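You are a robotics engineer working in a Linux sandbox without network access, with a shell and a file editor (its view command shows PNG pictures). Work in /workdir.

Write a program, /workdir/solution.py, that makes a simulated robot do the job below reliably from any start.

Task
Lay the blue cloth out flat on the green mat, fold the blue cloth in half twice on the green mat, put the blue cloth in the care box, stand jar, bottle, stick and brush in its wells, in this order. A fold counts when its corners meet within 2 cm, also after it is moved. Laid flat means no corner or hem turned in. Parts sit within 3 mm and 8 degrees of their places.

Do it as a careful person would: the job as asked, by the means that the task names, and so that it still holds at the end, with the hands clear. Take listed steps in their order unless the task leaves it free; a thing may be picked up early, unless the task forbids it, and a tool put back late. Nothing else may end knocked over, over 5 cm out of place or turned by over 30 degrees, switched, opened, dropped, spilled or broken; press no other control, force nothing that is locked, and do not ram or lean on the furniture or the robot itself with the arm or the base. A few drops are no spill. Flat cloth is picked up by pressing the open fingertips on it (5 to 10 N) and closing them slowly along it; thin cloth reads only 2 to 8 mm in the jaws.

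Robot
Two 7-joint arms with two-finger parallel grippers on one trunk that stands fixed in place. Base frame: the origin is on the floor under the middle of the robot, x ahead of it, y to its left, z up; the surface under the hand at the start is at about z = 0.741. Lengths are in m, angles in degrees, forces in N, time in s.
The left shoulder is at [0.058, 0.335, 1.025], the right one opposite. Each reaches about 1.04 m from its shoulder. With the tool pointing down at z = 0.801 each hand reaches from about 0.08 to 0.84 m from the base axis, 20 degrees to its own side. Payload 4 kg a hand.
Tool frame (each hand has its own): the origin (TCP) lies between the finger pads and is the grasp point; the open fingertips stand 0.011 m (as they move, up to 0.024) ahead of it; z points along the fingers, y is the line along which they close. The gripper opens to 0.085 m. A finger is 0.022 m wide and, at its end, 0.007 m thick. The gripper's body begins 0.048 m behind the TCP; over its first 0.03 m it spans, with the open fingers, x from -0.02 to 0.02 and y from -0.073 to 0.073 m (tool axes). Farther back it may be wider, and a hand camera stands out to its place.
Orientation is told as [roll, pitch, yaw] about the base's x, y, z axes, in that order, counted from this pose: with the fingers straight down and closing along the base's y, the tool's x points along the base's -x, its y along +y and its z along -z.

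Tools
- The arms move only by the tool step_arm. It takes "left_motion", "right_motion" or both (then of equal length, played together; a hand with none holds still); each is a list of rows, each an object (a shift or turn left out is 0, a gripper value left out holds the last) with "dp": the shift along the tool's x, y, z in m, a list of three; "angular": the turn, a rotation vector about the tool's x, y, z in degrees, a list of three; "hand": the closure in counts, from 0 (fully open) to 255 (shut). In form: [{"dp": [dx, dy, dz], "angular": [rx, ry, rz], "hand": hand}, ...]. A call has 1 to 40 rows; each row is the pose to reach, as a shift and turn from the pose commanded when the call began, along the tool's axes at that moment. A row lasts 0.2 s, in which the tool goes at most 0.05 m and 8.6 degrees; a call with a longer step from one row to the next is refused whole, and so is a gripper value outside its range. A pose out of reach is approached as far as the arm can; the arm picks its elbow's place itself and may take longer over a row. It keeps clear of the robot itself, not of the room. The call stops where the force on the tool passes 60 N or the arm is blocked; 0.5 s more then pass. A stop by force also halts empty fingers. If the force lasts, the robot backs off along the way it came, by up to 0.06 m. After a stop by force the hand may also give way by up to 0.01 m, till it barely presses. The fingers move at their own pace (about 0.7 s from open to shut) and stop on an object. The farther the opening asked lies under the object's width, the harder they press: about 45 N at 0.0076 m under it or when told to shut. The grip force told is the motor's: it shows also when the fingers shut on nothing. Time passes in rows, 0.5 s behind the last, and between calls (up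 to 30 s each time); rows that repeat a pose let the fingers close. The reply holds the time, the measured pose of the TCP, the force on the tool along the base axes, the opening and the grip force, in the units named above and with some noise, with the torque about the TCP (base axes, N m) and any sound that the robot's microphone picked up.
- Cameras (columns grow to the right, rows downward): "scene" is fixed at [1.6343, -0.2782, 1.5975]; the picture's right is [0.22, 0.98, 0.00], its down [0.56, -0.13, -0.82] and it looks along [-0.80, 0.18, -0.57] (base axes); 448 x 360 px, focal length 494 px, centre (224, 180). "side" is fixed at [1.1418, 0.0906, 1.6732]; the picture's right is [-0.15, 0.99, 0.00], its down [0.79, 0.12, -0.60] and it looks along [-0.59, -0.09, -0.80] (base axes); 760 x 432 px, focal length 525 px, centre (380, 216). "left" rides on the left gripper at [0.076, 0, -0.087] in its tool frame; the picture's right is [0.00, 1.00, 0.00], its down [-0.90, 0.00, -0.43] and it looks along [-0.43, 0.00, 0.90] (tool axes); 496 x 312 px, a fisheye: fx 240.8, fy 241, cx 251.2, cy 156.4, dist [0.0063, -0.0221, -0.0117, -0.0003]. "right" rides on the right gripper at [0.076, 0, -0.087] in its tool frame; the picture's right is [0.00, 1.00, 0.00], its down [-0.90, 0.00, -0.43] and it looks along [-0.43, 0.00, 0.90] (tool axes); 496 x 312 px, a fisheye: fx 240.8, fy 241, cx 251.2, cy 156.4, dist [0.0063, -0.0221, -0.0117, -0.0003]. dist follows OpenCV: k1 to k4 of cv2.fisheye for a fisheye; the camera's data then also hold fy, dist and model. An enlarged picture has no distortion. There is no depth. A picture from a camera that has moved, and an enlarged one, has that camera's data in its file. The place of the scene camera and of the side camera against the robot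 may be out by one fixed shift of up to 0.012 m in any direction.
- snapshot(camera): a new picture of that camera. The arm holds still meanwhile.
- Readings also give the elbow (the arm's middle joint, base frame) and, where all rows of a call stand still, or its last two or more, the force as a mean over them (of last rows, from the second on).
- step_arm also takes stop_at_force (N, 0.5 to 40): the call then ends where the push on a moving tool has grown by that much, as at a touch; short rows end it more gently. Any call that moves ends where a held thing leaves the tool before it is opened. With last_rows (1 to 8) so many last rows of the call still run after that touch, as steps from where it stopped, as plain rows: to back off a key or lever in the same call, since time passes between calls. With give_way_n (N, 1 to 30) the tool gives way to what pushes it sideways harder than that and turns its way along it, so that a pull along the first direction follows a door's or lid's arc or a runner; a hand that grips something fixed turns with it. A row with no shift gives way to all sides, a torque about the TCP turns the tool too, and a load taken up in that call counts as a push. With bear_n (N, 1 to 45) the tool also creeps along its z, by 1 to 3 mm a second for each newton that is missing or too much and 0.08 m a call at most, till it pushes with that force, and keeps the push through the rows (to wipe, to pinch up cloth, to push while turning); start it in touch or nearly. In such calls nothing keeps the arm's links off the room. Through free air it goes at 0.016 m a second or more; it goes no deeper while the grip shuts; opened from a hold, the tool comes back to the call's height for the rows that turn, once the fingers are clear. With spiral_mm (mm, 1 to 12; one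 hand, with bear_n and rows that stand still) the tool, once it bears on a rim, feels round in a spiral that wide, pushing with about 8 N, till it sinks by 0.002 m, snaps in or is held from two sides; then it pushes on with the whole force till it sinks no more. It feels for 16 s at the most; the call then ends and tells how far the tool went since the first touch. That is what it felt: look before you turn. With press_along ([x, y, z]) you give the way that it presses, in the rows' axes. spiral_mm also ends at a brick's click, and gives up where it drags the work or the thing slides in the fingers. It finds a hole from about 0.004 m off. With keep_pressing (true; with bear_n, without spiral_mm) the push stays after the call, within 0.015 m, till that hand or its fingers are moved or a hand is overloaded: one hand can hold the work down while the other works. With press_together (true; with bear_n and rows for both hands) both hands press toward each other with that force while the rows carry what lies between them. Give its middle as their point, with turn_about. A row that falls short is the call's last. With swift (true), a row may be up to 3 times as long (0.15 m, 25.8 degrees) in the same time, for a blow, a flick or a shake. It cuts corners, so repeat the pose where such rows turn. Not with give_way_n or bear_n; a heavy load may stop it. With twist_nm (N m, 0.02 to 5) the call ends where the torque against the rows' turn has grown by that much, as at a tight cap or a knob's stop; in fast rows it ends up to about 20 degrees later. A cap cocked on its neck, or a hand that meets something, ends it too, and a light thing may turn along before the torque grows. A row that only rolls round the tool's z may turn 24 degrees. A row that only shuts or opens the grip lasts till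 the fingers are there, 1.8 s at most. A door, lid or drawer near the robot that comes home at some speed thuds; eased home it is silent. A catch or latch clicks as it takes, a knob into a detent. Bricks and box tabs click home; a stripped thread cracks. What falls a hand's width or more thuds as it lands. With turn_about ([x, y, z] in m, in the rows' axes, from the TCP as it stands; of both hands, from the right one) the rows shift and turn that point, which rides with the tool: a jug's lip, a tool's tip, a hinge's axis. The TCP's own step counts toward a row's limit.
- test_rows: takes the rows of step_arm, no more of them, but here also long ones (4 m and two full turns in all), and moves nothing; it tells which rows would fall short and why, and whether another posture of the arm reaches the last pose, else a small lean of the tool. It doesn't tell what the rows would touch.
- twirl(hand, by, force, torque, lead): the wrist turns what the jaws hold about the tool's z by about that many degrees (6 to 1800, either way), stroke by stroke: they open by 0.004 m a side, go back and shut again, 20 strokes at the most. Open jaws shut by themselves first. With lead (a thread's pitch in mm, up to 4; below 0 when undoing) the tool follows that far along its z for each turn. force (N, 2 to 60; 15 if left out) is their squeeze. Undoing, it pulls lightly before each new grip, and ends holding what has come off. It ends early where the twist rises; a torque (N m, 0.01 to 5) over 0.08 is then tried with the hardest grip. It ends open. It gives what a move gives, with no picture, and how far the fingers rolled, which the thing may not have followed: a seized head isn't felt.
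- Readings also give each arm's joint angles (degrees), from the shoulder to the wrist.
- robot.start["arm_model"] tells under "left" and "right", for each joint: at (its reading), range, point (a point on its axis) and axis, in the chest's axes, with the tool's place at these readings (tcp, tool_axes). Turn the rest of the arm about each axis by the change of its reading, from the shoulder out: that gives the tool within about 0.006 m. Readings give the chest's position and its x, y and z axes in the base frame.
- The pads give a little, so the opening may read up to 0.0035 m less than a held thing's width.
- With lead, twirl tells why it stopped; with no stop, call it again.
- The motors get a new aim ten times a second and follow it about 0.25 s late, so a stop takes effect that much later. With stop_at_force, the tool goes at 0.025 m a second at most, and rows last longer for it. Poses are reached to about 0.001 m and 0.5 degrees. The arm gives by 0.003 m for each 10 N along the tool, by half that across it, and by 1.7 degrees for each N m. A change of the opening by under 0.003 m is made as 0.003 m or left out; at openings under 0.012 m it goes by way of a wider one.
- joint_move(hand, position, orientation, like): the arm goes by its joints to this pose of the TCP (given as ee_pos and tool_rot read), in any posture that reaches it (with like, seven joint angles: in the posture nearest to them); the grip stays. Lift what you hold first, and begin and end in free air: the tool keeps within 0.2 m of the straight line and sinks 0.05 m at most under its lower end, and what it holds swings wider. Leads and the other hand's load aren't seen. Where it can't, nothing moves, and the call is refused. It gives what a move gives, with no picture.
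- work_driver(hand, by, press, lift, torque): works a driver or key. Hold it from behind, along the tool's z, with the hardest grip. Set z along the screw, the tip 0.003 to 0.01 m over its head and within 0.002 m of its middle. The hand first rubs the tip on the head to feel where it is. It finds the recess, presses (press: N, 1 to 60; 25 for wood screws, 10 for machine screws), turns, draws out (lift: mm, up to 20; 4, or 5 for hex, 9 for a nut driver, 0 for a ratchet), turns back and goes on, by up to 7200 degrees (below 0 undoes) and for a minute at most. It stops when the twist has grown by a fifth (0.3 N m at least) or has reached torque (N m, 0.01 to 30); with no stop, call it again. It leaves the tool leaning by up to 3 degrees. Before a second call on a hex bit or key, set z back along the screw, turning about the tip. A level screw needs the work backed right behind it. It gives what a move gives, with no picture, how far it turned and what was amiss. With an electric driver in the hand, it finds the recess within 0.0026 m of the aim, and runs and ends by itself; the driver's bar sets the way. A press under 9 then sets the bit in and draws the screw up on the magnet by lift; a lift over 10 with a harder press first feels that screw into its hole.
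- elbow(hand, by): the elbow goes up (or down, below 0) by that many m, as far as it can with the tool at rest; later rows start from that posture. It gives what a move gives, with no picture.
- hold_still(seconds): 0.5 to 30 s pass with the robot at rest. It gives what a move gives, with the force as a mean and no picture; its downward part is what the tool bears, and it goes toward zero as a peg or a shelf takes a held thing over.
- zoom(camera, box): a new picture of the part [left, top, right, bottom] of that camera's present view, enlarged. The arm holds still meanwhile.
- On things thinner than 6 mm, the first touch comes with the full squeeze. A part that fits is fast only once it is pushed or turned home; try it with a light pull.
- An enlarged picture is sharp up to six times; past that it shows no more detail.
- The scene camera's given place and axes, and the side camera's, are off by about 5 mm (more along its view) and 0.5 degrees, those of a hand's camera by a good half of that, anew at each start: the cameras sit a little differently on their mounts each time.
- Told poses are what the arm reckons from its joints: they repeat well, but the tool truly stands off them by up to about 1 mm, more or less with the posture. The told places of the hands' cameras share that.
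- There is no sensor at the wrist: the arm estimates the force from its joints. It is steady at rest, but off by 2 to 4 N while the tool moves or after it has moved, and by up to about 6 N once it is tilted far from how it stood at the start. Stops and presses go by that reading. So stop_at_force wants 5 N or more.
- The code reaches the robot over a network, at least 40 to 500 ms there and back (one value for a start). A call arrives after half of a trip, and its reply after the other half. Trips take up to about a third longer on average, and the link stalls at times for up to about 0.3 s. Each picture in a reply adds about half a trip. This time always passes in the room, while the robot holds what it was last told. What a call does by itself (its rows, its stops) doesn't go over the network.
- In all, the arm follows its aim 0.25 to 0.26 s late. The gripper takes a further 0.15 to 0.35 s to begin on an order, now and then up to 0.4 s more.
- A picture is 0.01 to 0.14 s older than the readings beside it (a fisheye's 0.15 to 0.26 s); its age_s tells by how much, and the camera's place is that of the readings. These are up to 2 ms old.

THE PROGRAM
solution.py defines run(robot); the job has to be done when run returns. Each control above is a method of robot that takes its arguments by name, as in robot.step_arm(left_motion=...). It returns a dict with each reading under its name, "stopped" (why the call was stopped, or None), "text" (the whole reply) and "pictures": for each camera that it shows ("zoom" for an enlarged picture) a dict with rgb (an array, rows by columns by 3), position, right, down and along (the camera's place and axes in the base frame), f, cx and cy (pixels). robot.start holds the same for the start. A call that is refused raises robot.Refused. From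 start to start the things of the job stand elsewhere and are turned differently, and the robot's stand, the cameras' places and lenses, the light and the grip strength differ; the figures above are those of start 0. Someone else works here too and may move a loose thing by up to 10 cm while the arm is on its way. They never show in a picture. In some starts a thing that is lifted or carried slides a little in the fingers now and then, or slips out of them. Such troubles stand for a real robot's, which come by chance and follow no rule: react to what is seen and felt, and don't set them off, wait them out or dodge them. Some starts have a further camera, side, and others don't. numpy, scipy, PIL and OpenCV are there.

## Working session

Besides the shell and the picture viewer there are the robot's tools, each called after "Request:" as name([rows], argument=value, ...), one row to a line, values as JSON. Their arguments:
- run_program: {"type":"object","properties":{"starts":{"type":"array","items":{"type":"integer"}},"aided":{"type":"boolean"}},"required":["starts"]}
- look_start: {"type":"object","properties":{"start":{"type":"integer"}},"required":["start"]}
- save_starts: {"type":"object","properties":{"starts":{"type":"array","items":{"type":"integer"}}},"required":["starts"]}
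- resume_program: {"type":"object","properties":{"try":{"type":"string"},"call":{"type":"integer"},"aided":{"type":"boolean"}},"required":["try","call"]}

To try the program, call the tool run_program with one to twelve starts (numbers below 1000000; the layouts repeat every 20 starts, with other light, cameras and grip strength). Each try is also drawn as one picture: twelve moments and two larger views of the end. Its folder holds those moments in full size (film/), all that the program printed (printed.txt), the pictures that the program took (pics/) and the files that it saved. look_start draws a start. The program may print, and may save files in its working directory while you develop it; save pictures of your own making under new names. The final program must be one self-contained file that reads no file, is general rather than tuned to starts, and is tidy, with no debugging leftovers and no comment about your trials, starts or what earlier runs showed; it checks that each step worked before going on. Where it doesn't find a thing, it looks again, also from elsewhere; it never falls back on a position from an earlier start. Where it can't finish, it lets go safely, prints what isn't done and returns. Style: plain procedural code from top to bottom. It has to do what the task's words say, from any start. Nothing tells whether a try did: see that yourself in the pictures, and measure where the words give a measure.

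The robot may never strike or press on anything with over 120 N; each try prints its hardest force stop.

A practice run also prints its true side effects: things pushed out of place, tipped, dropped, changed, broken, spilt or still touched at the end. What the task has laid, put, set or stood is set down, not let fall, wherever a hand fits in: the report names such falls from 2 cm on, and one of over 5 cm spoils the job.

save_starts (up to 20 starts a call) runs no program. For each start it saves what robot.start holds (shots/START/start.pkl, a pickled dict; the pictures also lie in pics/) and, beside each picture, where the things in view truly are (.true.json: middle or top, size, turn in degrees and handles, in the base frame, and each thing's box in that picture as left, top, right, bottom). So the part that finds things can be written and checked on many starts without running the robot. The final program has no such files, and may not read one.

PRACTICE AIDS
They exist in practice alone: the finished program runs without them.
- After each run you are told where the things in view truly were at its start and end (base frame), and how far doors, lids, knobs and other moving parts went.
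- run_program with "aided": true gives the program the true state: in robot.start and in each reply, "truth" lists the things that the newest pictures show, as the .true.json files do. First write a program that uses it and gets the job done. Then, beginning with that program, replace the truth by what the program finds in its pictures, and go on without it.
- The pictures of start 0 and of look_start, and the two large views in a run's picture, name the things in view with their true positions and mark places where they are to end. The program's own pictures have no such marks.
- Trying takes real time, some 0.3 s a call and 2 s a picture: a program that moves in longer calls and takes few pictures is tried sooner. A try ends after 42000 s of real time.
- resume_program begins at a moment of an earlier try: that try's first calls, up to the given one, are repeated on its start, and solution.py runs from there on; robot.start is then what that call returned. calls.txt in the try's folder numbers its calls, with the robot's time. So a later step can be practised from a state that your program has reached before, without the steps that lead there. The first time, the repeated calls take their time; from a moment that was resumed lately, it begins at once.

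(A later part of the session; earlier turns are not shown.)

```bash
cd /workdir && cat src/a_base.py src/e_spread.py
```

```text
"""Spread a cloth on the mat, fold it twice, put it in the care box and stand four things in the box's wells.

A pose is [x, y, z, heading, lean x, lean y]: the place of the shut fingertips, the direction in which the
hand's camera stands out, and the way the fingers point off the vertical, in degrees.
"""
import cv2
import numpy as np
from scipy import ndimage
from scipy.optimize import least_squares
from scipy.spatial.transform import Rotation

LEFT, RIGHT = 'left', 'right'
HANDS = (LEFT, RIGHT)
SIGN = {LEFT: 1, RIGHT: -1}
DOWN = np.diag([-1.0, 1.0, -1.0])
FULL = 0.085                                # widest opening
TIP = 0.024                                 # shut fingertips ahead of the TCP
WRIST = 0.334                               # wrist behind the fingertips
NEAREST, FARTHEST = 0.31, 0.712             # wrist from the shoulder
UPPER_ARM, FOREARM = 0.42, 0.314
EASY = [0, 25, 0, 85, 0, 80, 0]             # joint angles far from all their ends
CAMERA = np.array([0.076, 0.0, -0.087])     # hand camera in the tool frame
SIGHT = np.array([-0.233, 0.0, 0.972])      # middle of the part of its view that the fingers leave free
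BULK = np.array([[0, 0, 0.005, 0.03], [0, 0.04, -0.05, 0.035], [0, -0.04, -0.05, 0.035], [*CAMERA, 0.035],
                 [0, 0, -0.12, 0.05], [0, 0, -0.2, 0.06], [0, 0, -0.31, 0.09]])     # balls that hold a hand
PATIENCE = 2400                             # seconds after which the cloth is given up

state = {}


class Trouble(Exception):
    """The job cannot go on."""


# ---------------------------------------------------------------- geometry

def unit(degrees):
    return np.array([np.cos(np.radians(degrees)), np.sin(np.radians(degrees))])


def angle(v):
    return np.degrees(np.arctan2(v[1], v[0]))


def wrap(degrees):
    return (degrees + 180) % 360 - 180


def norm(v):
    return np.linalg.norm(v, axis=-1)


def along(v):
    return v / max(norm(v), 1e-9)


def square_to(v):
    """The vector turned left by a right angle."""
    return np.array([-v[1], v[0]])


def above(xy, height=0.0):
    return np.array([xy[0], xy[1], state['table'] + height])


def shifted(q, *delta):
    return q + np.r_[delta, np.zeros(6 - len(delta))]


def tilt(lean):
    return Rotation.from_rotvec([lean[1], -lean[0], 0], degrees=True).as_matrix()


def frame(q):
    return tilt(q[4:]) @ Rotation.from_euler('z', q[3] + 180, degrees=True).as_matrix() @ DOWN


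def backed(q, distance):
    return shifted(q, *(-distance * frame(q)[:, 2]))


def other_than(hand):
    return LEFT if hand == RIGHT else RIGHT


def nearer_hand(place):
    return LEFT if place[1] > 0.08 else RIGHT


def shoulder(hand):
    return state['chest'] + [0.058, 0.335 * SIGN[hand], 0]


def bearing(hand, p):
    return angle(np.asarray(p)[:2] - shoulder(hand)[:2])


def stretch(hand, q):
    return norm(backed(q, WRIST)[:3] - shoulder(hand))


def make_pose(hand, tip, heading, lean=(0, 0)):
    """The pose, with its heading counted the way the wrist can turn."""
    out = bearing(hand, tip)
    return np.array([*tip, out + wrap(heading - out), *lean], float)


def reaching(hand, tip, heading, lean=(0, 0)):
    """The pose, leaning toward or away from the shoulder as far as the arm's reach asks."""
    q = make_pose(hand, tip, heading, lean)
    out = unit(bearing(hand, tip))
    for _ in range(70):
        if within_reach(hand, q):
            break
        q[4:] += out if stretch(hand, q) >= FARTHEST else -out
    return q


def raised(hand, q, height):
    return np.r_[q[:2], q[2] + height, q[3], reaching(hand, q[:3] + [0, 0, height], q[3], q[4:])[4:]]


def within_reach(hand, q):
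    """Whether the arm reaches the pose with its elbow well ahead of the shoulder."""
    wrist = backed(q, WRIST)[:3] - shoulder(hand)
    far = norm(wrist)
    return NEAREST < far < FARTHEST and np.radians(10) < np.arccos(wrist[2] / far) - np.arccos(
        (UPPER_ARM ** 2 + far ** 2 - FOREARM ** 2) / (2 * UPPER_ARM * far))


def apart(poses):
    """Whether both hands can be at these poses at once."""
    if any(q is None for q in poses.values()):
        return False
    left, right = (backed(poses[hand], TIP)[:3] + BULK[:, :3] @ frame(poses[hand]).T for hand in HANDS)
    gaps = norm(left[:, None] - right) - BULK[:, 3] - BULK[:, 3:]
    return gaps.min() > 0.02 and abs(wrap(angle(left[0] - right[0]) - 90)) < 108


# ---------------------------------------------------------------- motion

def call(name, **arguments):
    reply = getattr(state['robot'], name)(**arguments)
    if 'left_ee_pos' in reply:
        state['now'] = reply
    return reply


def reading(hand, name):
    return state['now'][f'{hand}_{name}']


def tool(hand):
    axes = Rotation.from_euler('xyz', reading(hand, 'tool_rot'), degrees=True).as_matrix() @ DOWN
    return np.array(reading(hand, 'ee_pos'), float), axes


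def pose(hand):
    tcp, axes = tool(hand)
    z = axes[:, 2]
    lean = along(z[:2]) * np.degrees(np.arctan2(norm(z[:2]), -z[2]))
    rough = bearing(hand, tcp) - SIGN[hand] * (8 + reading(hand, 'joint angles')[6])
    heading = rough + wrap(angle(tilt(lean).T @ axes[:, 0]) - rough)
    return np.array([*(tcp + TIP * z), heading, *lean])


def counts(width):
    return int(np.clip(round(255 * (1 - width / FULL)), 0, 255))


def tips_ahead(width):
    """How far the fingertips stand ahead of the TCP at this opening."""
    return np.interp(width, [0, 0.03, 0.05, 0.07, FULL], [TIP, 0.0232, 0.0208, 0.0163, 0.011])


def step(paths, widths=None, **options):
    """One call of step_arm; paths and widths give each hand's poses and openings row by row."""
    for hand, path in paths.items():
        tcp, axes = tool(hand)
        rows = []
        for i, q in enumerate(path):
            turn = Rotation.from_matrix(axes.T @ frame(q)).as_rotvec(degrees=True)
            rows.append({'dp': (axes.T @ (backed(q, TIP)[:3] - tcp)).tolist(), 'angular': turn.tolist()})
            if widths and hand in widths:
                rows[-1]['hand'] = counts(widths[hand][i])
        options[hand + '_motion'] = rows
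    return call('step_arm', **options)


def move(ways, speed=0.22, spin=40, grip=None, settle=0, **options):
    """Take the hands through their lists of poses together; tells whether they got to the end."""
    ways = {hand: np.vstack([pose(hand), *way]) for hand, way in ways.items()}
    legs = [np.diff(way, axis=0) for way in ways.values()]
    times = np.max([np.maximum(norm(leg[:, :3]) / speed, norm(leg[:, 3:]) / spin) for leg in legs], axis=0)
    marks = np.r_[0, np.cumsum(np.maximum(times, 1e-3))]
    count = int(np.ceil(marks[-1] / 0.2)) + 1
    pace = np.ones(count)
    pace[[0, -1]] = 0.5
    clock = np.r_[np.cumsum(pace) / pace.sum(), np.ones(settle)] * marks[-1]
    paths = {hand: np.array([np.interp(clock, marks, column) for column in way.T]).T for hand, way in ways.items()}
    if speed > 0.22 or spin > 40:
        options['swift'] = True
    for done in range(0, len(clock), 40):
        part = {hand: path[done:done + 40] for hand, path in paths.items()}
        reply = step(part, {hand: [width] * 40 for hand, width in (grip or {}).items()}, **options)
        peek(reply)
        if reply['stopped'] and 'left the tool' in reply['stopped']:
            gaps = sum(norm((path - pose(hand)) * [1, 1, 1, 0.004, 0.004, 0.004]) for hand, path in part.items())
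            rest = {hand: path[min(done + np.argmin(gaps) + 1, len(path) - 1):] for hand, path in paths.items()}
            return move(rest, speed, spin, grip, **options)
        if reply['stopped'] or any('out of reach' in key for key in reply):
            return False
    return True


def go(hand, *way, grip=None, **options):
    return move({hand: way}, grip=None if grip is None else {hand: grip}, **options)


def swivel(hand):
    """How far the elbow has swung outward from its highest place."""
    line = along(backed(pose(hand), WRIST)[:3] - shoulder(hand))
    side, elbow = along(np.cross([0, 0, 1], line)), reading(hand, 'elbow') - shoulder(hand)
    return SIGN[hand] * angle([elbow @ np.cross(line, side), elbow @ side])


def raise_elbows(hands):
    """Turning a hand swings its elbow; keep both clear of each other, and the right one of the wall."""
    for hand in 2 * list(hands):
        if not -40 < swivel(hand) < (16 if hand == RIGHT else 40):
            call('elbow', hand=hand, by=0.3)


def unwind(hand):
    """Bring an arm that is stuck to its rest pose by way of its joints."""
    lift([hand], 0.08)
    tcp = backed(rest_pose(hand), TIP)[:3]
    peek('say', 'unwind', hand, reading(hand, 'joint angles'))
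    try:
        call('joint_move', hand=hand, position=tcp.tolist(), orientation=[0, 0, 180], like=EASY)
    except state['robot'].Refused:
        go(hand, raised(hand, shifted(pose(hand), 0, 0.1 * SIGN[hand]), 0.05))


def travel(goals, grip=None, settle=0, height=0.16):
    """Brisk move of empty hands through free air, at least so high above the table on the way."""
    if RIGHT in goals and goals[RIGHT][1] < state['mat'][1] - 0.22 and goals[RIGHT][3] > pose(RIGHT)[3] + 35:
        travel({**goals, RIGHT: reaching(RIGHT, above(state['mat'] - 0.12, 0.18), goals[RIGHT][3])}, grip)
    for attempt in range(2):
        for hand in goals:
            if attempt or abs(reading(hand, 'joint angles')[0]) > 130:
                unwind(hand)
        raise_elbows(goals)
        ways = {}
        for hand, goal in goals.items():
            start = pose(hand)
            far = norm(goal[:2] - start[:2]) > 0.03 or abs(goal[3] - start[3]) > 15
            lifts = [max(0, state['table'] + height - q[2]) if far else 0 for q in (start, goal)]
            ways[hand] = [raised(hand, start, lifts[0]), raised(hand, goal, lifts[1]), goal]
        if move(ways, speed=0.33, spin=80, grip=grip, settle=settle):
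            return True
    return False


def lift(hands, height, speed=0.12, **options):
    return move({hand: [raised(hand, pose(hand), height)] for hand in hands}, speed=speed, **options)


def set_grip(hands, width):
    step({hand: [pose(hand)] for hand in hands}, {hand: [width] for hand in hands})


def rest_pose(hand):
    """Beside the work and above everything on the table."""
    if hand == LEFT:
        return reaching(LEFT, above([0.48, 0.42], 0.26), 0)
    return reaching(RIGHT, above([0.48, state['mat'][1] - 0.38], 0.26), np.clip(pose(RIGHT)[3], -90, 0))


def holding(hand):
    """Whether the fingers are shut on cloth."""
    return 0.0009 < reading(hand, 'grip_width') < 0.012


# ---------------------------------------------------------------- cameras

def project(pic, points):
    d = np.asarray(points, float) - pic['position']
    x, y, z = d @ pic['right'], d @ pic['down'], d @ pic['along']
    if pic.get('model') == 'fisheye':
        r = np.hypot(x, y) + 1e-12
        theta = np.arctan2(r, z)
        scale = np.where(theta < 1.2, theta * np.polyval([*pic['dist'][::-1], 1], theta ** 2), 1e3) / r
    else:
        scale = 1 / np.maximum(z, 1e-4)
    return np.stack([pic['cx'] + pic['f'] * x * scale, pic['cy'] + pic.get('fy', pic['f']) * y * scale], -1)


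def colours(pic, points):
    """The colours in which a two-dimensional array of points shows; black outside the picture."""
    uv = project(pic, points).astype(np.float32)
    return cv2.remap(pic['rgb'], uv[..., 0], uv[..., 1], cv2.INTER_LINEAR).astype(np.float32)


def grid(centre, half, pitch):
    """Square array of places round a centre; rows run along x and columns along y."""
    ticks = np.arange(-round(half / pitch), round(half / pitch) + 1) * pitch
    return np.stack(np.meshgrid(centre[0] + ticks, centre[1] + ticks, indexing='ij'), -1)


def plan(pic, places, height=0.0):
    """The picture as it falls on the level plane so high above the table."""
    return colours(pic, np.dstack([places, np.full(places.shape[:2], state['table'] + height)]))


def corrected(pic, error):
    """A hand camera's picture with the error of its mount (shift and turn, in tool axes) taken out."""
    axes = pic['axes']
    turn = Rotation.from_rotvec(axes @ error[3:]).as_matrix()
    return {**pic, 'position': pic['position'] + axes @ error[:3],
            **{name: turn @ pic[name] for name in ('right', 'down', 'along')}}


def without_fingers(pic, tcp, width):
    """The picture with the hand's own fingers blacked out."""
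    rgb, end = pic['rgb'].copy(), tips_ahead(width) + 0.001
    for side in (-1, 1):
        points = [[x * half, side * y, z] for x in (-1, 1) for half, y, z in (
            (0.012, width / 2 - 0.001, end), (0.012, width / 2 + 0.009, end), (0.015, width / 2 + 0.022, end - 0.04),
            (0.02, width / 4, -0.06), (0.02, 0.075, -0.06))]
        corners = project(pic, tcp + points @ pic['axes'].T)
        cv2.fillConvexPoly(rgb, cv2.convexHull(corners.astype(np.int32)), (0, 0, 0))
    return {**pic, 'rgb': rgb}


def hand_picture(hand, pic):
    """A hand camera's picture with its colours balanced, overexposed blue restored and its place corrected."""
    tcp, axes = tool(hand)
    rgb = (pic['rgb'] * state['balance'][hand]).astype(np.float32)
    clipped = (pic['rgb'][..., 2] > 245) & (pic['rgb'][..., 0] < 240)
    rgb[clipped, 2] = np.maximum(rgb[clipped, 2], 1.25 * rgb[clipped, 1])
    pic = corrected({**pic, 'axes': axes, 'rgb': rgb}, state['mount'][hand])
    return without_fingers(pic, tcp, reading(hand, 'grip_width'))


def snapshot(camera):
    pic = call('snapshot', camera=camera)['pictures'][camera]
    return hand_picture(camera, pic) if camera in HANDS else pic


def close_up(hand, target, radius):
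    """Enlarged picture from a hand's camera of the ball round the target."""
    tcp, axes = tool(hand)
    lens = {**state['lens'][hand], 'position': tcp + axes @ CAMERA, 'right': axes @ [0, 1, 0],
            'down': axes @ [-0.902, 0, -0.431], 'along': axes @ [-0.431, 0, 0.902]}
    rows, columns = lens['rgb'].shape[:2]
    half = min(lens['f'] * np.arctan(radius / norm(target - lens['position'])), rows / 2)
    u, v = np.clip(project(lens, target), half, [columns - half, rows - half])
    box = [int(u - half), int(v - half), int(u + half), int(v + half)]
    return hand_picture(hand, call('zoom', camera=hand, box=box)['pictures']['zoom'])


def look_pose(hand, target, distance, heading=None, slant=(0, 0)):
    """Pose from which the hand's camera looks down on the target, at no more slant than asked or needed."""
    out = bearing(hand, target)
    heading = out if heading is None else heading
    q = make_pose(hand, target, heading, 13.5 * unit(heading) + slant)
    for _ in range(50):
        q[:3] = target - frame(q) @ (CAMERA + SIGHT * distance - [0, 0, TIP])
        if within_reach(hand, q):
            break
        q[4:] += unit(out) if stretch(hand, q) >= FARTHEST else -unit(out)
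    return q


def green(rgb):
    r, g, b = np.moveaxis(rgb + 1, -1, 0)
    return (g > 1.15 * r) & (g > 1.06 * b) & (g > 25)


def blue(rgb):
    r, g, b = np.moveaxis(cv2.GaussianBlur(rgb, (0, 0), 0.8) + 1, -1, 0)
    return (b > 1.25 * r) & (b > 1.03 * g) & (b > 45)


def largest(mask):
    labels, count = ndimage.label(ndimage.binary_opening(mask, iterations=2))
    if count == 0:
        return labels > 0
    return ndimage.binary_fill_holes(labels == 1 + np.argmax(np.bincount(labels.ravel())[1:]))


# ---------------------------------------------------------------- laying the cloth flat

FLAP = 0.056            # the cloth is hung from a ridge so far inside a hem


def on_mat(wish, play):
    """The place nearest to the wished one that lies within so much of the mat's middle."""
    return np.clip(wish, state['mat'] - play, state['mat'] + play)


def edge_pose(hand, cloth, place, outward):
    """Pose that pinches on the line from this place along outward, as near to the cloth's edge as it can."""
    places = place + np.outer(np.arange(0.04, -0.08, -0.002), outward)
    pads = [s * 0.007 * outward + t * (PINCH / 2 + 0.006) * square_to(outward) for s in (-1, 1) for t in (-1, 1)]
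    fits = inside(cloth, places[:, None] + pads).min(1) > 0.009
    return touch_pose(hand, places[np.argmax(fits)], angle(outward)) if fits.any() else None


def hem_grip(cloth, hem):
    """Poses that pinch the cloth at both ends of a hem, the way the hem faces once it runs from right to left, and
    whether the pinches raise one ridge along it; None where the hands cannot take it."""
    near = hem[0, 1] > hem[-1, 1]
    ends = dict(zip(HANDS, hem[[0, -1] if near else [-1, 0]]))
    line = along(ends[LEFT] - ends[RIGHT])
    if abs(angle(line) - 90) > 72 or norm(hem[0] - hem[-1]) > HEM + 0.045:
        return None
    inward = square_to(along(hem[-1] - hem[0]))
    poses = {hand: edge_pose(hand, cloth, end + FLAP * inward, SIGN[hand] * line) for hand, end in ends.items()}
    neat = apart(poses) and norm(hem[0] - hem[-1]) > HEM - 0.07 and all(norm(q[4:]) < 16 for q in poses.values())
    if not neat:
        poses = {hand: corner_pose(hand, cloth, end) for hand, end in ends.items()}
    return (poses, unit(180 * near), neat) if apart(poses) else None


def haul_corner(cloth, rank):
    """A corner of the heap, counted from the one nearest to the mat's middle."""
    corners = [(0, corner) for corner in cloth['outline'][sharpest(turning(cloth['outline'], 5), 45)]]
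    corners += [(0.04, end) for _, hem in hems(cloth)[:1] for end in hem[[0, -1]]] or [(0, cloth['outline'][0])]
    return sorted(corners, key=lambda corner: corner[0] + norm(corner[1] - state['mat']))[rank % len(corners)][1]


def haul(cloth, corner, attempt):
    """Press the fingertips on a corner, or pinch it, and drag the cloth by it along a diagonal of the mat."""
    spot = on_mat([0.5, 0], 0.02)
    start = well_inside(cloth, corner, 0.018 + 0.008 * (attempt % 3 == 1))
    diagonal = np.where(spot > start, 1, -1) / np.sqrt(2)
    goal = spot + 0.205 * diagonal
    bend = goal - 0.65 * norm(goal - start) * unit(angle(diagonal) + 0.3 * wrap(angle(diagonal) - angle(goal - start)))
    t = np.linspace(0, 1, int(norm(goal - start) / 0.016) + 3)[:, None]
    track = (1 - t) ** 2 * start + 2 * t * (1 - t) * bend + t ** 2 * goal
    hand = min(HANDS, key=lambda hand: norm(track - shoulder(hand)[:2]).max())
    travel({other_than(hand): rest_pose(other_than(hand))})
    if attempt % 3 == 2 and pinch({hand: corner_pose(hand, cloth, corner)}):
        go(hand, *[reaching(hand, above(place, 0.015), bearing(hand, place)) for place in track[3:]], speed=0.1)
    elif attempt % 3 < 2 and land({hand: touch_pose(hand, start, bearing(hand, start), 0)}, 0):
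        first, last = pose(hand), reaching(hand, above(goal), bearing(hand, goal))
        bear({hand: [np.r_[place, first[2], first[3:] + share * (last - first)[3:]]
                     for place, share in zip(track, t)][-40:]}, None, 6)
    state['cloth'] = spot


def tug(cloth, hem):
    """Where much is turned under close behind one end of the hem, drag that end outward; tells whether it did."""
    corners, outward = quadrangle(cloth), -square_to(along(hem[-1] - hem[0]))
    k = np.argmin(norm(corners - hem[0]))
    behind = norm(corners[[k - 1, k - 2]] - corners[[k, k - 3]])
    if behind.min() > 0.165 or np.ptp(behind) < 0.05:
        return False
    place = well_inside(cloth, hem[-np.argmin(behind)], 0.022)
    hand = LEFT if place[1] > cloth['middle'][1] else RIGHT
    peek('say', 'tug', behind)
    return slide(hand, place, 0.06 * outward, 0.015, 6)


def shake_out(poses, way, neat):
    """Hang the cloth from both ends of a hem and lay it down on the mat, with that hem last."""
    if not pinch(poses):
        return False
    hold, spot = grasp(keep_lean=neat), on_mat([0.5, 0], 0.02)
    depth = FLAP if neat else 0.038
    length, foot = HEM - depth - 0.007, spot - way * (HEM / 2 + 0.018)
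    state.update({'cloth': spot, 'hung by': way, 'hangs': state['hangs'] + 1})
    if not (swing(hold, [np.clip(hold['middle'][0], spot[0] - 0.05, spot[0] + 0.1), spot[1]], 0.2, 90)
            and tauten(hold, HEM - (0.028 if neat else 0.04))
            and carry(hold, (spot - 0.08 * way, length + 0.045, 0), (foot - 0.06 * way, length + 0.025, 0), settle=3)
            and lay(hold, foot, way, length, depth + 0.008 * neat, drag=0)):
        return False
    end, back = hold['middle'], (depth - 0.02) * way
    carry(hold, (end - 0.15 * back, 0.6 * depth, 0), (end - back, 0.012, 0), speed=0.06)
    return True


def spread_fingers(pleats, out):
    """Press the open fingers astride each pleat (its middle, width and slack) and part them; the inner ones stay."""
    width = max(width for _, width, _ in pleats.values())
    heading = {hand: angle(out) + (90 if square_to(out)[1] * SIGN[hand] > 0 else -90) for hand in pleats}
    poses = {hand: touch_pose(hand, place, heading[hand], width, lean=6 * (len(pleats) - 1))
             for hand, (place, _, _) in pleats.items()}
    if len(poses) == 1:
        travel({hand: rest_pose(hand) for hand in HANDS if hand not in poses})
    if not ((len(poses) == 1 or apart(poses)) and land(poses, width)):
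        return False
    widths = {hand: np.interp(range(12), [0, 8], [width, min(width + slack + 0.008, FULL)])
              for hand, (_, _, slack) in pleats.items()}
    opened = {hand: np.r_[width, widths[hand][:-1]] for hand in poses}
    knead(widths, {hand: np.c_[np.outer(gaps - width, out) / 2, tips_ahead(gaps) - tips_ahead(width)]
                   for hand, gaps in opened.items()}, 6)
    lift(poses, 0.05)
    return True


def smooth(cloth, tolerance, way):
    """Open what is left of the pleat behind the hem that faces this way, for as long as that helps."""
    before = np.inf
    for _ in range(7):
        short, ends = threads(cloth)
        half = np.s_[:9] if abs((ends[4, 0] - ends[4, 1]) @ way) > abs((ends[13, 0] - ends[13, 1]) @ way) else np.s_[9:]
        short, tips = short[half], np.array([pair[np.argmax(pair @ way)] for pair in ends[half]])
        if tips[0, 1] < tips[-1, 1]:
            short, tips = short[::-1], tips[::-1]
        peek('say', 'threads', np.round(short * 1000))
        if short.max() < tolerance or short.mean() > before - 0.002 or cloth['area'] < 0.6 * HEM ** 2:
            break
        before, line = short.mean(), along(tips[0] - tips[-1])
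        out = square_to(line) * np.sign(square_to(line) @ way)
        tips[[0, -1]] += np.outer([-0.02, 0.02], line)
        first = int(np.argmax(short))
        second = max((k for k in range(9) if abs(k - first) > 3), key=lambda k: short[k])
        worst = sorted((first, second)) if short[second] > 0.01 else [first]
        chosen = (2, 6) if short[[2, 6]].min() > tolerance else worst
        pleats = {}
        for hand, k in zip(HANDS if len(chosen) == 2 or tips[first, 1] > 0 else [RIGHT], chosen):
            inner = pleat_on(cloth, tips[k], out) + 0.004
            outer = max(inner - 0.03 - short[k] / 3, 0.014)
            inner = max(inner, outer + 0.035)
            pleats[hand] = tips[k] - (inner + outer) / 2 * out, inner - outer, short[k]
        peek('say', 'stretch', chosen, [np.round([(tips[k] - p[0]) @ out, p[1]], 3).tolist() for k, p in zip(chosen, pleats.values())])
        if not spread_fingers(pleats, out):
            break
        cloth = look_at_cloth()
        peek('cloth', cloth)
    return cloth


def turn_out(cloth):
    """Draw a blunt corner inward till its tip rolls out, and pull it back by the tip; tells whether there was one."""
    corners, k = quadrangle(cloth), np.argmax(bluntness(cloth))
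    corner, out, lack = corners[k], along(corners[k] - corners[k - 2]), max(missing(cloth)[k], 0.013)
    nearly_flat = cloth['area'] > 0.93 * HEM ** 2 and threads(cloth)[0].max() < 2.2 * lack < 0.065
    if bluntness(cloth)[k] < BLUNT or not nearly_flat:
        return False
    hand = LEFT if corner[1] > cloth['middle'][1] else RIGHT
    peek('say', 'turn out', k, bluntness(cloth), cloth_truth())
    if slide(hand, corner - (0.07 + lack) * out, -(0.015 + 1.5 * lack) * out, 0.015, 6):
        place = well_inside(look_at_cloth(), corner - lack * out, 0.016)
        slide(hand, place, corner - 0.022 * out - place, 0.015, 6)
    return True


def spread_cloth(doubled=False):
    """Hang the cloth from its best hem, lay it down and smooth it, till it lies flat on the mat."""
    misses, hauls, tugs, tips, last = 0, 0, 0, 0, (unit(180), False) if doubled else None
    state['hung by'] = np.zeros(2)
    for _ in range(40):
        if state['now']['time'] > PATIENCE:
            break
        cloth = look_at_cloth()
        peek('cloth', cloth)
        if last is not None and last[1]:
            cloth = smooth(cloth, 0.016, last[0])
        if lies_flat(cloth, min(0.014 + 0.002 * state['hangs'], 0.021)):
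            return cloth
        tips = tips + 1 if tips < 3 and turn_out(cloth) else 0
        if tips:
            continue
        ranked = sorted(hems(cloth)[:8],
                        key=lambda hem: 8 * (damage(cloth, hem[1]) + roughness(cloth, hem[1])) - hem[0])
        grips = [(*grip, hem) for _, hem in ranked for grip in [hem_grip(cloth, hem)] if grip]
        grips.sort(key=lambda grip: last is not None and grip[1] @ last[0] > 0)
        ready = norm(cloth['middle'] - state['mat']) < 0.15 and (hauls > 2 or cloth['area'] > 0.4 * HEM ** 2)
        if ready and grips and misses % 4 < 3:
            poses, way, neat, hem = grips[misses // 4 % len(grips)]
            if tugs < hauls and last is None and tug(cloth, hem):
                tugs, last = hauls, (-way, False)
                continue
            peek('say', 'hem', poses[LEFT][:2], poses[RIGHT][:2], way[0], 'neat', neat, misses)
            misses, last = (0, (way, neat)) if shake_out(poses, way, neat) else (misses + 1, None)
        else:
            peek('say', 'haul')
            haul(cloth, haul_corner(cloth, hauls // 3), hauls)
            misses, hauls, last = misses + (misses % 4 == 3), hauls + 1, None
        let_go()
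    raise Trouble('the cloth could not be laid flat')
```

```bash
cd /workdir && cat src/f_fold.py src/j_run.py; sed -n 1,12p src/g_discs.py
```

```text
# ---------------------------------------------------------------- folding

BOTH_LAYERS = 0.0025    # least opening of fingers that hold two hems
MEETING = 0.016         # most that the top layer may be seen to stay back from the open corner


def facing(cloth, way=0):
    """The cloth's corners as seen along this way: near right, far right, far left, near left."""
    corners = quadrangle(cloth)
    return np.roll(corners, -np.argmin(corners @ unit(way + 45)), 0)


def side_lengths(corners):
    return norm(corners - np.roll(corners, 1, 0))


def slip_off(way, depth):
    """Open the leaning fingers a little and draw them off the crease."""
    set_grip(HANDS, 0.022)
    profile = ((depth + 0.015, 0.02, 1), (depth + 0.02, 0.08, 0.5))
    move({hand: [reaching(hand, pose(hand)[:3] + [*back * way, rise], pose(hand)[3], pose(hand)[4:] * share)
                 for back, rise, share in profile] for hand in HANDS}, speed=0.1)


def fold_once(cloth):
    """Lift the flat cloth by its middle line and lay it down double."""
    corners = facing(cloth)
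    longest = side_lengths(corners).max()
    ends = {}
    for hand, (near, far) in {LEFT: corners[[3, 2]], RIGHT: corners[[0, 1]]}.items():
        slack = longest - norm(far - near)                  # it lies behind the hem by which the cloth was hung
        ends[hand] = (near + far) / 2 + slack / 2 * state['hung by'] + [0.001 * (hand == LEFT), 0]
    line, empty = angle(ends[LEFT] - ends[RIGHT]), HANDS
    for inset in (0.017, 0.022, 0.028):
        if empty:
            pinch({hand: touch_pose(hand, ends[hand] - SIGN[hand] * inset * unit(line), line - 90 + 90 * SIGN[hand])
                   for hand in empty})
            empty = [hand for hand in HANDS if not holding(hand)]
    if empty:
        return False
    hold = grasp()
    half = np.mean([norm(corners[1] - corners[0]), norm(corners[2] - corners[3])]) / 2
    spot = on_mat([0.5, -0.15], [0.115, 0.04])
    foot, length = spot + [half / 2, 0], half - PINCH / 2
    state['cloth'] = spot
    if not (carry(hold, (hold['middle'], length + 0.03, 0)) and swing(hold, foot + [0.03, 0], length + 0.025, 90)
            and lay(hold, foot, unit(180), length, 0.015, lean=32)):
        return False
    slip_off(unit(180), 0.02)
    return True


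def hem_below(hem, out, asides):
    """Where the right hand sees the cloth end on the table, on lines so far beside this point of a hem.

    None if it sees bare mat up to its fingers.
    """
    offsets = np.linspace(-0.035, 0.035, 71)
    strip = hem + offsets[:, None, None] * out + np.array(asides)[:, None] * square_to(out)
    peek('tag', 'under')
    rows = blue(plan(close_up(RIGHT, above(hem), 0.06), strip)).mean(1) > 0.7
    return hem + offsets[rows].max() * out if rows.sum() > 3 else None


def bare_lower_hem(crease, hem, line, skew):
    """Slide the doubled cloth's upper hem back a little, and aside by its skew, while the left hand pins the crease.

    Gives the middle of the lower hem then, or None.
    """
    out, left = unit(line), unit(line + 90)
    pin = {LEFT: touch_pose(LEFT, crease + 0.018 * out, line, lean=28)}
    upper, shift = hem - skew * left, skew * left - 0.015 * out
    for _ in range(3):
        if not land({**pin, RIGHT: touch_pose(RIGHT, upper - (PAD + 0.002) * out, line)}, PINCH):
            return None
        stroke({LEFT: np.zeros(2), RIGHT: shift}, 5)
        go(RIGHT, raised(RIGHT, pose(RIGHT), 0.02), reaching(RIGHT, above(hem - 0.015 * out, 0.05), line, -15 * out),
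           speed=0.1, settle=2)
        hem = hem_below(hem, out, [-0.027, -0.022, 0.022, 0.027])
        if hem is None:
            return None
        pin, upper = {}, upper + shift
        bared = (hem - upper) @ out
        peek('say', 'bared', bared, skew, corner_truth(0))
        if bared > 0.008:
            return hem
        shift = (bared - 0.014) * out
    return None


def take_hems(hem, line):
    """Pinch both hems of the doubled cloth with the right hand; tells whether it has them, and lets go if not.

    A plain pinch takes the upper layer alone. So the fingers come down aslant, with only their outer edges on the
    bared strip of the lower one.
    """
    out = unit(line)
    if not land({RIGHT: touch_pose(RIGHT, hem - (PAD - 0.001) * out, line, lean=-20)}, PINCH):
        return False
    gather([RIGHT])
    peek('say', 'gripped', reading(RIGHT, 'grip_width'), corner_truth(0))
    low = pose(RIGHT)
    go(RIGHT, raised(RIGHT, shifted(low, *(-0.002 * out), 0, 0, *(-17 * out - low[4:])), 0.025), speed=0.1, settle=2)
    seen = hem_below(hem, out, [-0.006, 0, 0.006])
    peek('say', 'under', low[4:], seen is None or (seen - hem) @ out, reading(RIGHT, 'grip_width'))
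    go(RIGHT, shifted(low, 0, 0, 0.002), speed=0.1)
    thick = holding(RIGHT) and reading(RIGHT, 'grip_width') > BOTH_LAYERS - 0.0001 * state['hangs']
    if thick and (seen is None or (hem - seen) @ out > 0.01):
        return True
    press([RIGHT], 5)
    knead(np.linspace(0.013, PINCH + 0.01, 7), {RIGHT: np.zeros((7, 2))}, 5)
    return False


def lift_double(cloth):
    """Take the doubled cloth by the middle of its hems and of its crease; gives the hold, or None."""
    corners = facing(cloth)
    line = angle(corners[2] - corners[1] + corners[3] - corners[0]) - 90
    skew = np.clip(side_lengths(corners) @ [-0.6, -0.6, 1.2, -0.6], 0, 0.014)      # hems out of line span more
    crease, hem = corners[[0, 3]].mean(0), corners[1:3].mean(0) + skew / 2 * unit(line + 90)
    hem = bare_lower_hem(crease, hem, line, skew)
    if hem is None or not take_hems(hem, line):
        return None
    press([LEFT])
    gather([LEFT])
    lift([LEFT], 0.02)
    if not holding(LEFT):
        pinch({LEFT: touch_pose(LEFT, crease + 0.015 * unit(line), line, lean=25)})
    peek('say', 'double', reading(LEFT, 'grip_width'), reading(RIGHT, 'grip_width'))
    return grasp(keep_lean=True) if held(HANDS) else None


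def fold_twice(cloth):
    """Lift the doubled cloth by both ends of its short middle line and lay it down in four layers."""
    corners = facing(cloth)
    hold = lift_double(cloth)
    if hold is None:
        return False
    half = np.mean([norm(corners[2] - corners[1]), norm(corners[3] - corners[0])]) / 2
    spot, way, drag = on_mat([0.6, 0], [0.045, 0.04]), unit(225), 0.045
    foot, length = spot - (half / 2 + drag) * way, half - PINCH / 2
    state['cloth'] = spot
    if not (carry(hold, (hold['middle'], length + 0.035, 0), speed=0.1)
            and swing(hold, foot - 0.02 * way, length + 0.02, 135)):
        return False
    peek('say', 'level', hang_truth(hold))
    if not lay(hold, foot, way, length, 0.018, lean=32, drag=drag):
        return False
    slip_off(way, 0.04)
    return True


def inner_hem(pic, corner, side, inward):
    """Distance and slope, against one side of a corner, of the innermost hem that shows as a dark line."""
    depths, runs = np.arange(-0.006, 0.056, 0.0005), np.arange(0.02, 0.07, 0.001)
    slopes, dark = np.linspace(-0.24, 0.24, 17), []
    for slope in slopes:
        strip = plan(pic, corner + depths[:, None, None] * inward + runs[:, None] * (side + slope * inward))
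        shade = ndimage.gaussian_filter(np.log(strip[..., 1] + 10), (1.5, 3))
        groove = np.minimum(np.roll(shade, 6, 0), np.roll(shade, -6, 0)) - shade
        on_cloth = ndimage.minimum_filter1d(blue(strip), 15, axis=0, mode='constant')
        dark.append(np.clip(groove * on_cloth, -0.02, 0.02).mean(1))
    best = np.max(dark, 0)
    found = np.nonzero((best > 0.006 + 0.1 * depths) & (best == ndimage.maximum_filter1d(best, 13)))[0]
    return (depths[found[-1]], slopes[np.argmax(dark, 0)[found[-1]]]) if len(found) else (0, 0)


def top_corner(pic, corners, k):
    """The top layer's corner at an open corner of the folded cloth, and the way from it to the lower ones."""
    sides = np.array([along(corners[j] - corners[k]) for j in (k - 1, k + 1)])
    (a, m), (b, n) = inner_hem(pic, corners[k], *sides), inner_hem(pic, corners[k], *sides[::-1])
    gap = -np.linalg.solve([[-m, 1], [1, -n]], [a, b]) @ sides
    return corners[k] - gap, gap


def corners_apart(cloth, way, which):
    """How far the top layer of the folded cloth stays from these corners, counted as seen along the way."""
    peek('say', 'top', top_corner(cloth['pic'], facing(cloth, way), 1)[1], cloth_truth(), corner_truth(way))
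    return max(norm(top_corner(cloth['pic'], facing(cloth, way), k)[1]) for k in which)


def take_open_side(cloth, inset):
    """Pinch the top of the twice folded cloth at both ends of its open side; tells whether the hands have just that."""
    corners = facing(cloth, 45)
    line = along(corners[2] - corners[1])
    ends = corners[2] - inset * line, top_corner(cloth['pic'], corners, 1)[0] + 0.017 * line
    left, right = (well_inside(cloth, end + 0.04 * square_to(line), 0.015) for end in ends)
    heading = angle(-line)
    choices = [{LEFT: touch_pose(LEFT, left, heading, lean=lean), RIGHT: touch_pose(RIGHT, right, heading + turn)}
               for lean in (28, 34, 40) for turn in (0, 15, 30)]
    choices = [poses for poses in choices if apart(poses)]
    return len(choices) > 0 and pinch(choices[0]) and max(reading(hand, 'grip_width') for hand in HANDS) < 0.0046


def undo_second_fold(cloth):
    """Hang the twice folded cloth from the open side of its top layer and lay it down double again."""
    for inset in (0.017, 0.022, 0.027):
        if take_open_side(cloth, inset):
            hold, way, length = grasp(keep_lean=True), unit(70), HEM - 0.04
            state['cloth'] = on_mat([0.52, 0], [0.07, 0.02])
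            foot = state['cloth'] - (HEM / 2 + 0.03) * way
            if (carry(hold, (hold['middle'] - 0.1 * way, length + 0.02, 0))
                    and swing(hold, foot - 0.03 * way, length + 0.03, 160)):
                lay(hold, foot, way, length, 0.02, drag=0.03)
            break
        let_go()
        cloth = look_at_cloth(radius=0.16)
    let_go()


def tow(start, heading, goal, way, trail):
    """Places and headings of a hand that tows a thing, trailing by so much, round a smooth bend to the goal."""
    first, last = start - trail * heading, goal - trail * way
    pull = 0.4 * norm(last - first)
    t = np.linspace(0, 1, 12)[:, None]
    a, b = first + pull * heading, last - pull * way
    track = (1 - t) ** 3 * first + 3 * t * (1 - t) * ((1 - t) * a + t * b) + t ** 3 * last
    tangents = (1 - t) ** 2 * (a - first) + 2 * t * (1 - t) * (b - a) + t ** 2 * (last - b)
    return track + trail * tangents / norm(tangents)[:, None], angle(tangents.T)


def stow_cloth(cloth, attempt):
    """Take the folded cloth by the middle of its last crease and draw it over the box's side into its compartment."""
    corners = facing(cloth, 45)
    crease = corners[[0, 3]].mean(0)
    inward = along(corners[1:3].mean(0) - crease)
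    if not nip(RIGHT, crease, inward, 0.009 + 0.002 * attempt):
        return False
    middle, out = compartment()
    way = -square_to(out)
    places, headings = tow(pose(RIGHT)[:2], -inward, middle - 0.135 * way, way, 0.09)
    heights = np.interp(np.linspace(0, 1, len(places)), [0, 0.2, 0.6, 1], [0.008, 0.04, 0.045, 0.08])
    go(RIGHT, *[reaching(RIGHT, above(place, height), heading + 90)
                for place, height, heading in zip(places, heights, headings)], speed=0.07, spin=25)
    peek('tow', above(pose(RIGHT)), 0.18)
    if not holding(RIGHT):
        return False
    raise_elbows([RIGHT])
    note_wells(snapshot(RIGHT), middle - 0.14 * out, 0.2)
    middle, out = compartment()
    way = -square_to(out)
    profile = ((-0.11, 0.08), (-0.04, 0.08), (0.025, 0.05), (0.056, 0.02), (0.064, BOX_FLOOR + 0.005))
    go(RIGHT, *[reaching(RIGHT, above(middle + ahead * way, height), angle(out)) for ahead, height in profile],
       speed=0.06)
    peek('towed', above(middle), 0.15)
    widths = np.r_[np.linspace(0.013, 0.024, 3), 0.024, 0.024]
    step({RIGHT: [shifted(pose(RIGHT), *(0.3 * w * way)) for w in np.r_[0, widths[:-1]]]}, {RIGHT: widths})
    lift([RIGHT], 0.08)
    state['cloth'] = middle
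    return True

# ---------------------------------------------------------------- the job

def folded(cloth, times, tolerance=0.02):
    """Whether the outline is that of the cloth folded so many times."""
    if times == 0:
        return lies_flat(cloth, 0.021)
    sides = side_lengths(facing(cloth)) - HEM / 2 * np.array([2, 1, 2, 1] if times == 1 else [1] * 4)
    return np.abs(sides).max() < tolerance and missing(cloth).max() < tolerance - 0.004


def lies_stowed(cloth):
    """Whether the folded cloth lies within the walls of its compartment."""
    middle, out = compartment()
    return folded(cloth, 2) and np.abs((cloth['outline'] - middle) @ np.array([out, square_to(out)]).T).max() < 0.106


def fetch_back(cloth):
    """Pinch up a cloth that lies badly in or on the box and bring it back to the mat; tells whether it had to."""
    for attempt in range(3):
        middle, out = compartment()
        if cloth['outline'][:, 1].min() > middle[1] + 0.11:
            return attempt > 0
        place = well_inside(cloth, middle if ground(cloth['middle']) else cloth['middle'], 0.03 + 0.01 * attempt)
        q = touch_pose(RIGHT, place, angle(out))
        if q is not None and pinch({RIGHT: shifted(q, 0, 0, ground(place))}):
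            go(RIGHT, reaching(RIGHT, above(place, 0.36), angle(out)), speed=0.1)
        let_go()
        cloth = look_at_cloth()
    return True


def look_after(radius):
    """Let go of the cloth and look how it lies."""
    let_go()
    cloth = look_at_cloth(radius=radius)
    peek('cloth', cloth); peek('quarter', above(state['cloth']), 0.14); peek('say', 'FOLDS', radius, cloth_truth(), corner_truth(45 * (radius < 0.2)))
    return cloth


def make_double(cloth, leeway):
    """Fold the flat cloth once; gives it as it lies then, and whether its corners meet."""
    for _ in range(3):
        fold_once(cloth)
        cloth = look_after(0.21)
        if not folded(cloth, 0):
            break
    return cloth, folded(cloth, 1, 0.02 + leeway) and corners_apart(cloth, 0, (1, 2)) < 0.009 + 2 * leeway


def make_quarter(cloth):
    """Fold the doubled cloth again; gives it as it lies then, and whether its corners meet."""
    for _ in range(2):
        before = cloth['middle']
        fold_twice(cloth)
        cloth = look_after(0.15)
        if not folded(cloth, 1) or norm(cloth['middle'] - before) < 0.02:
            break
    return cloth, folded(cloth, 2) and corners_apart(cloth, 45, [1]) < MEETING


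def box_cloth(cloth):
    """Put the twice folded cloth in the box; gives it as it lies then, and whether it lies well."""
    for attempt in range(3):
        stow_cloth(cloth, attempt)
        cloth = look_after(0.16)
        if ground(cloth['middle']):
            return cloth, lies_stowed(cloth) and corners_apart(cloth, angle(compartment()[1]) + 90, [1]) < MEETING
        if not (folded(cloth, 2) and corners_apart(cloth, 45, [1]) < MEETING):
            break
    return cloth, False


def put_cloth_away():
    """Lay the cloth flat, fold it twice and stow it; open it again and begin anew where a step has spoilt it."""
    for attempt in range(9):
        cloth, good = make_double(spread_cloth(doubled=attempt > 0), min(0.002 * attempt, 0.004))
        if good:
            cloth, good = make_quarter(cloth)
        if good:
            cloth, good = box_cloth(cloth)
        if good:
            state['stowed'] = True
            return
        peek('say', 'REDO', cloth['area'])
        if not fetch_back(cloth) and cloth['area'] < 0.38 * HEM ** 2:
            undo_second_fold(cloth)
    raise Trouble('the cloth could not be folded and stowed')


def withdraw():
    """Set down what the hands hold and take them clear of the work."""
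    for hand in HANDS:
        if laden(hand) and reading(hand, 'grip_force') > 5:
            go(hand, shifted(pose(hand), 0, 0, state['table'] - pose(hand)[2]), speed=0.025, stop_at_force=6)
            set_grip([hand], reading(hand, 'grip_width') + 0.012)
            lift([hand], 0.08)
    let_go()
    travel({hand: rest_pose(hand) for hand in HANDS}, grip={hand: FULL for hand in HANDS})


def run(robot):
    begin(robot)
    try:
        survey_mat()
        survey_box()
        find_cloth()
        put_cloth_away()
        fill_wells()
    except (Trouble, robot.Refused) as trouble:
        left = [] if state['stowed'] else ['blue cloth']
        left += [name for name in THINGS if name not in state['done']]
        print(f'Stopped: {trouble}. Not in the box: {", ".join(left)}.')
    try:
        withdraw()
    except robot.Refused as refusal:
        print(f'The hands could not be taken clear: {refusal}')

# ---------------------------------------------------------------- seeing the things and their wells

# Each thing from its foot up: the height at which a band ends, its radius and the colours that it may show.
THINGS = {'jar': ((0.033, 0.0215, 'cream navy'), (0.045, 0.0215, 'black')),
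          'bottle': ((0.044, 0.015, 'amber tan cream'), (0.057, 0.0135, 'amber'), (0.074, 0.009, 'black')),
          'stick': ((0.04, 0.0125, 'cream'), (0.058, 0.012, 'red')),
          'brush': ((0.043, 0.01, 'tan'), (0.052, 0.0085, ''), (0.073, 0.009, 'bristle'))}
# The tints of each colour, from shaded to lit.
SHADES = {'black': ((0.05, 0.06, 3.3), (-0.01, -0.03, 5.0)), 'navy': ((-0.3, -0.4, 3.4), (-0.25, -0.3, 4.3)),
          'cream': ((0.12, 0.36, 4.4), (0.1, 0.28, 5.6)), 'amber': ((0.95, 0.95, 3.6), (1.1, 1.25, 4.5)),
          'red': ((1.65, 0.45, 3.6), (1.15, 0.18, 4.8)), 'tan': ((0.62, 0.88, 4.0), (0.45, 0.7, 5.25)),
```

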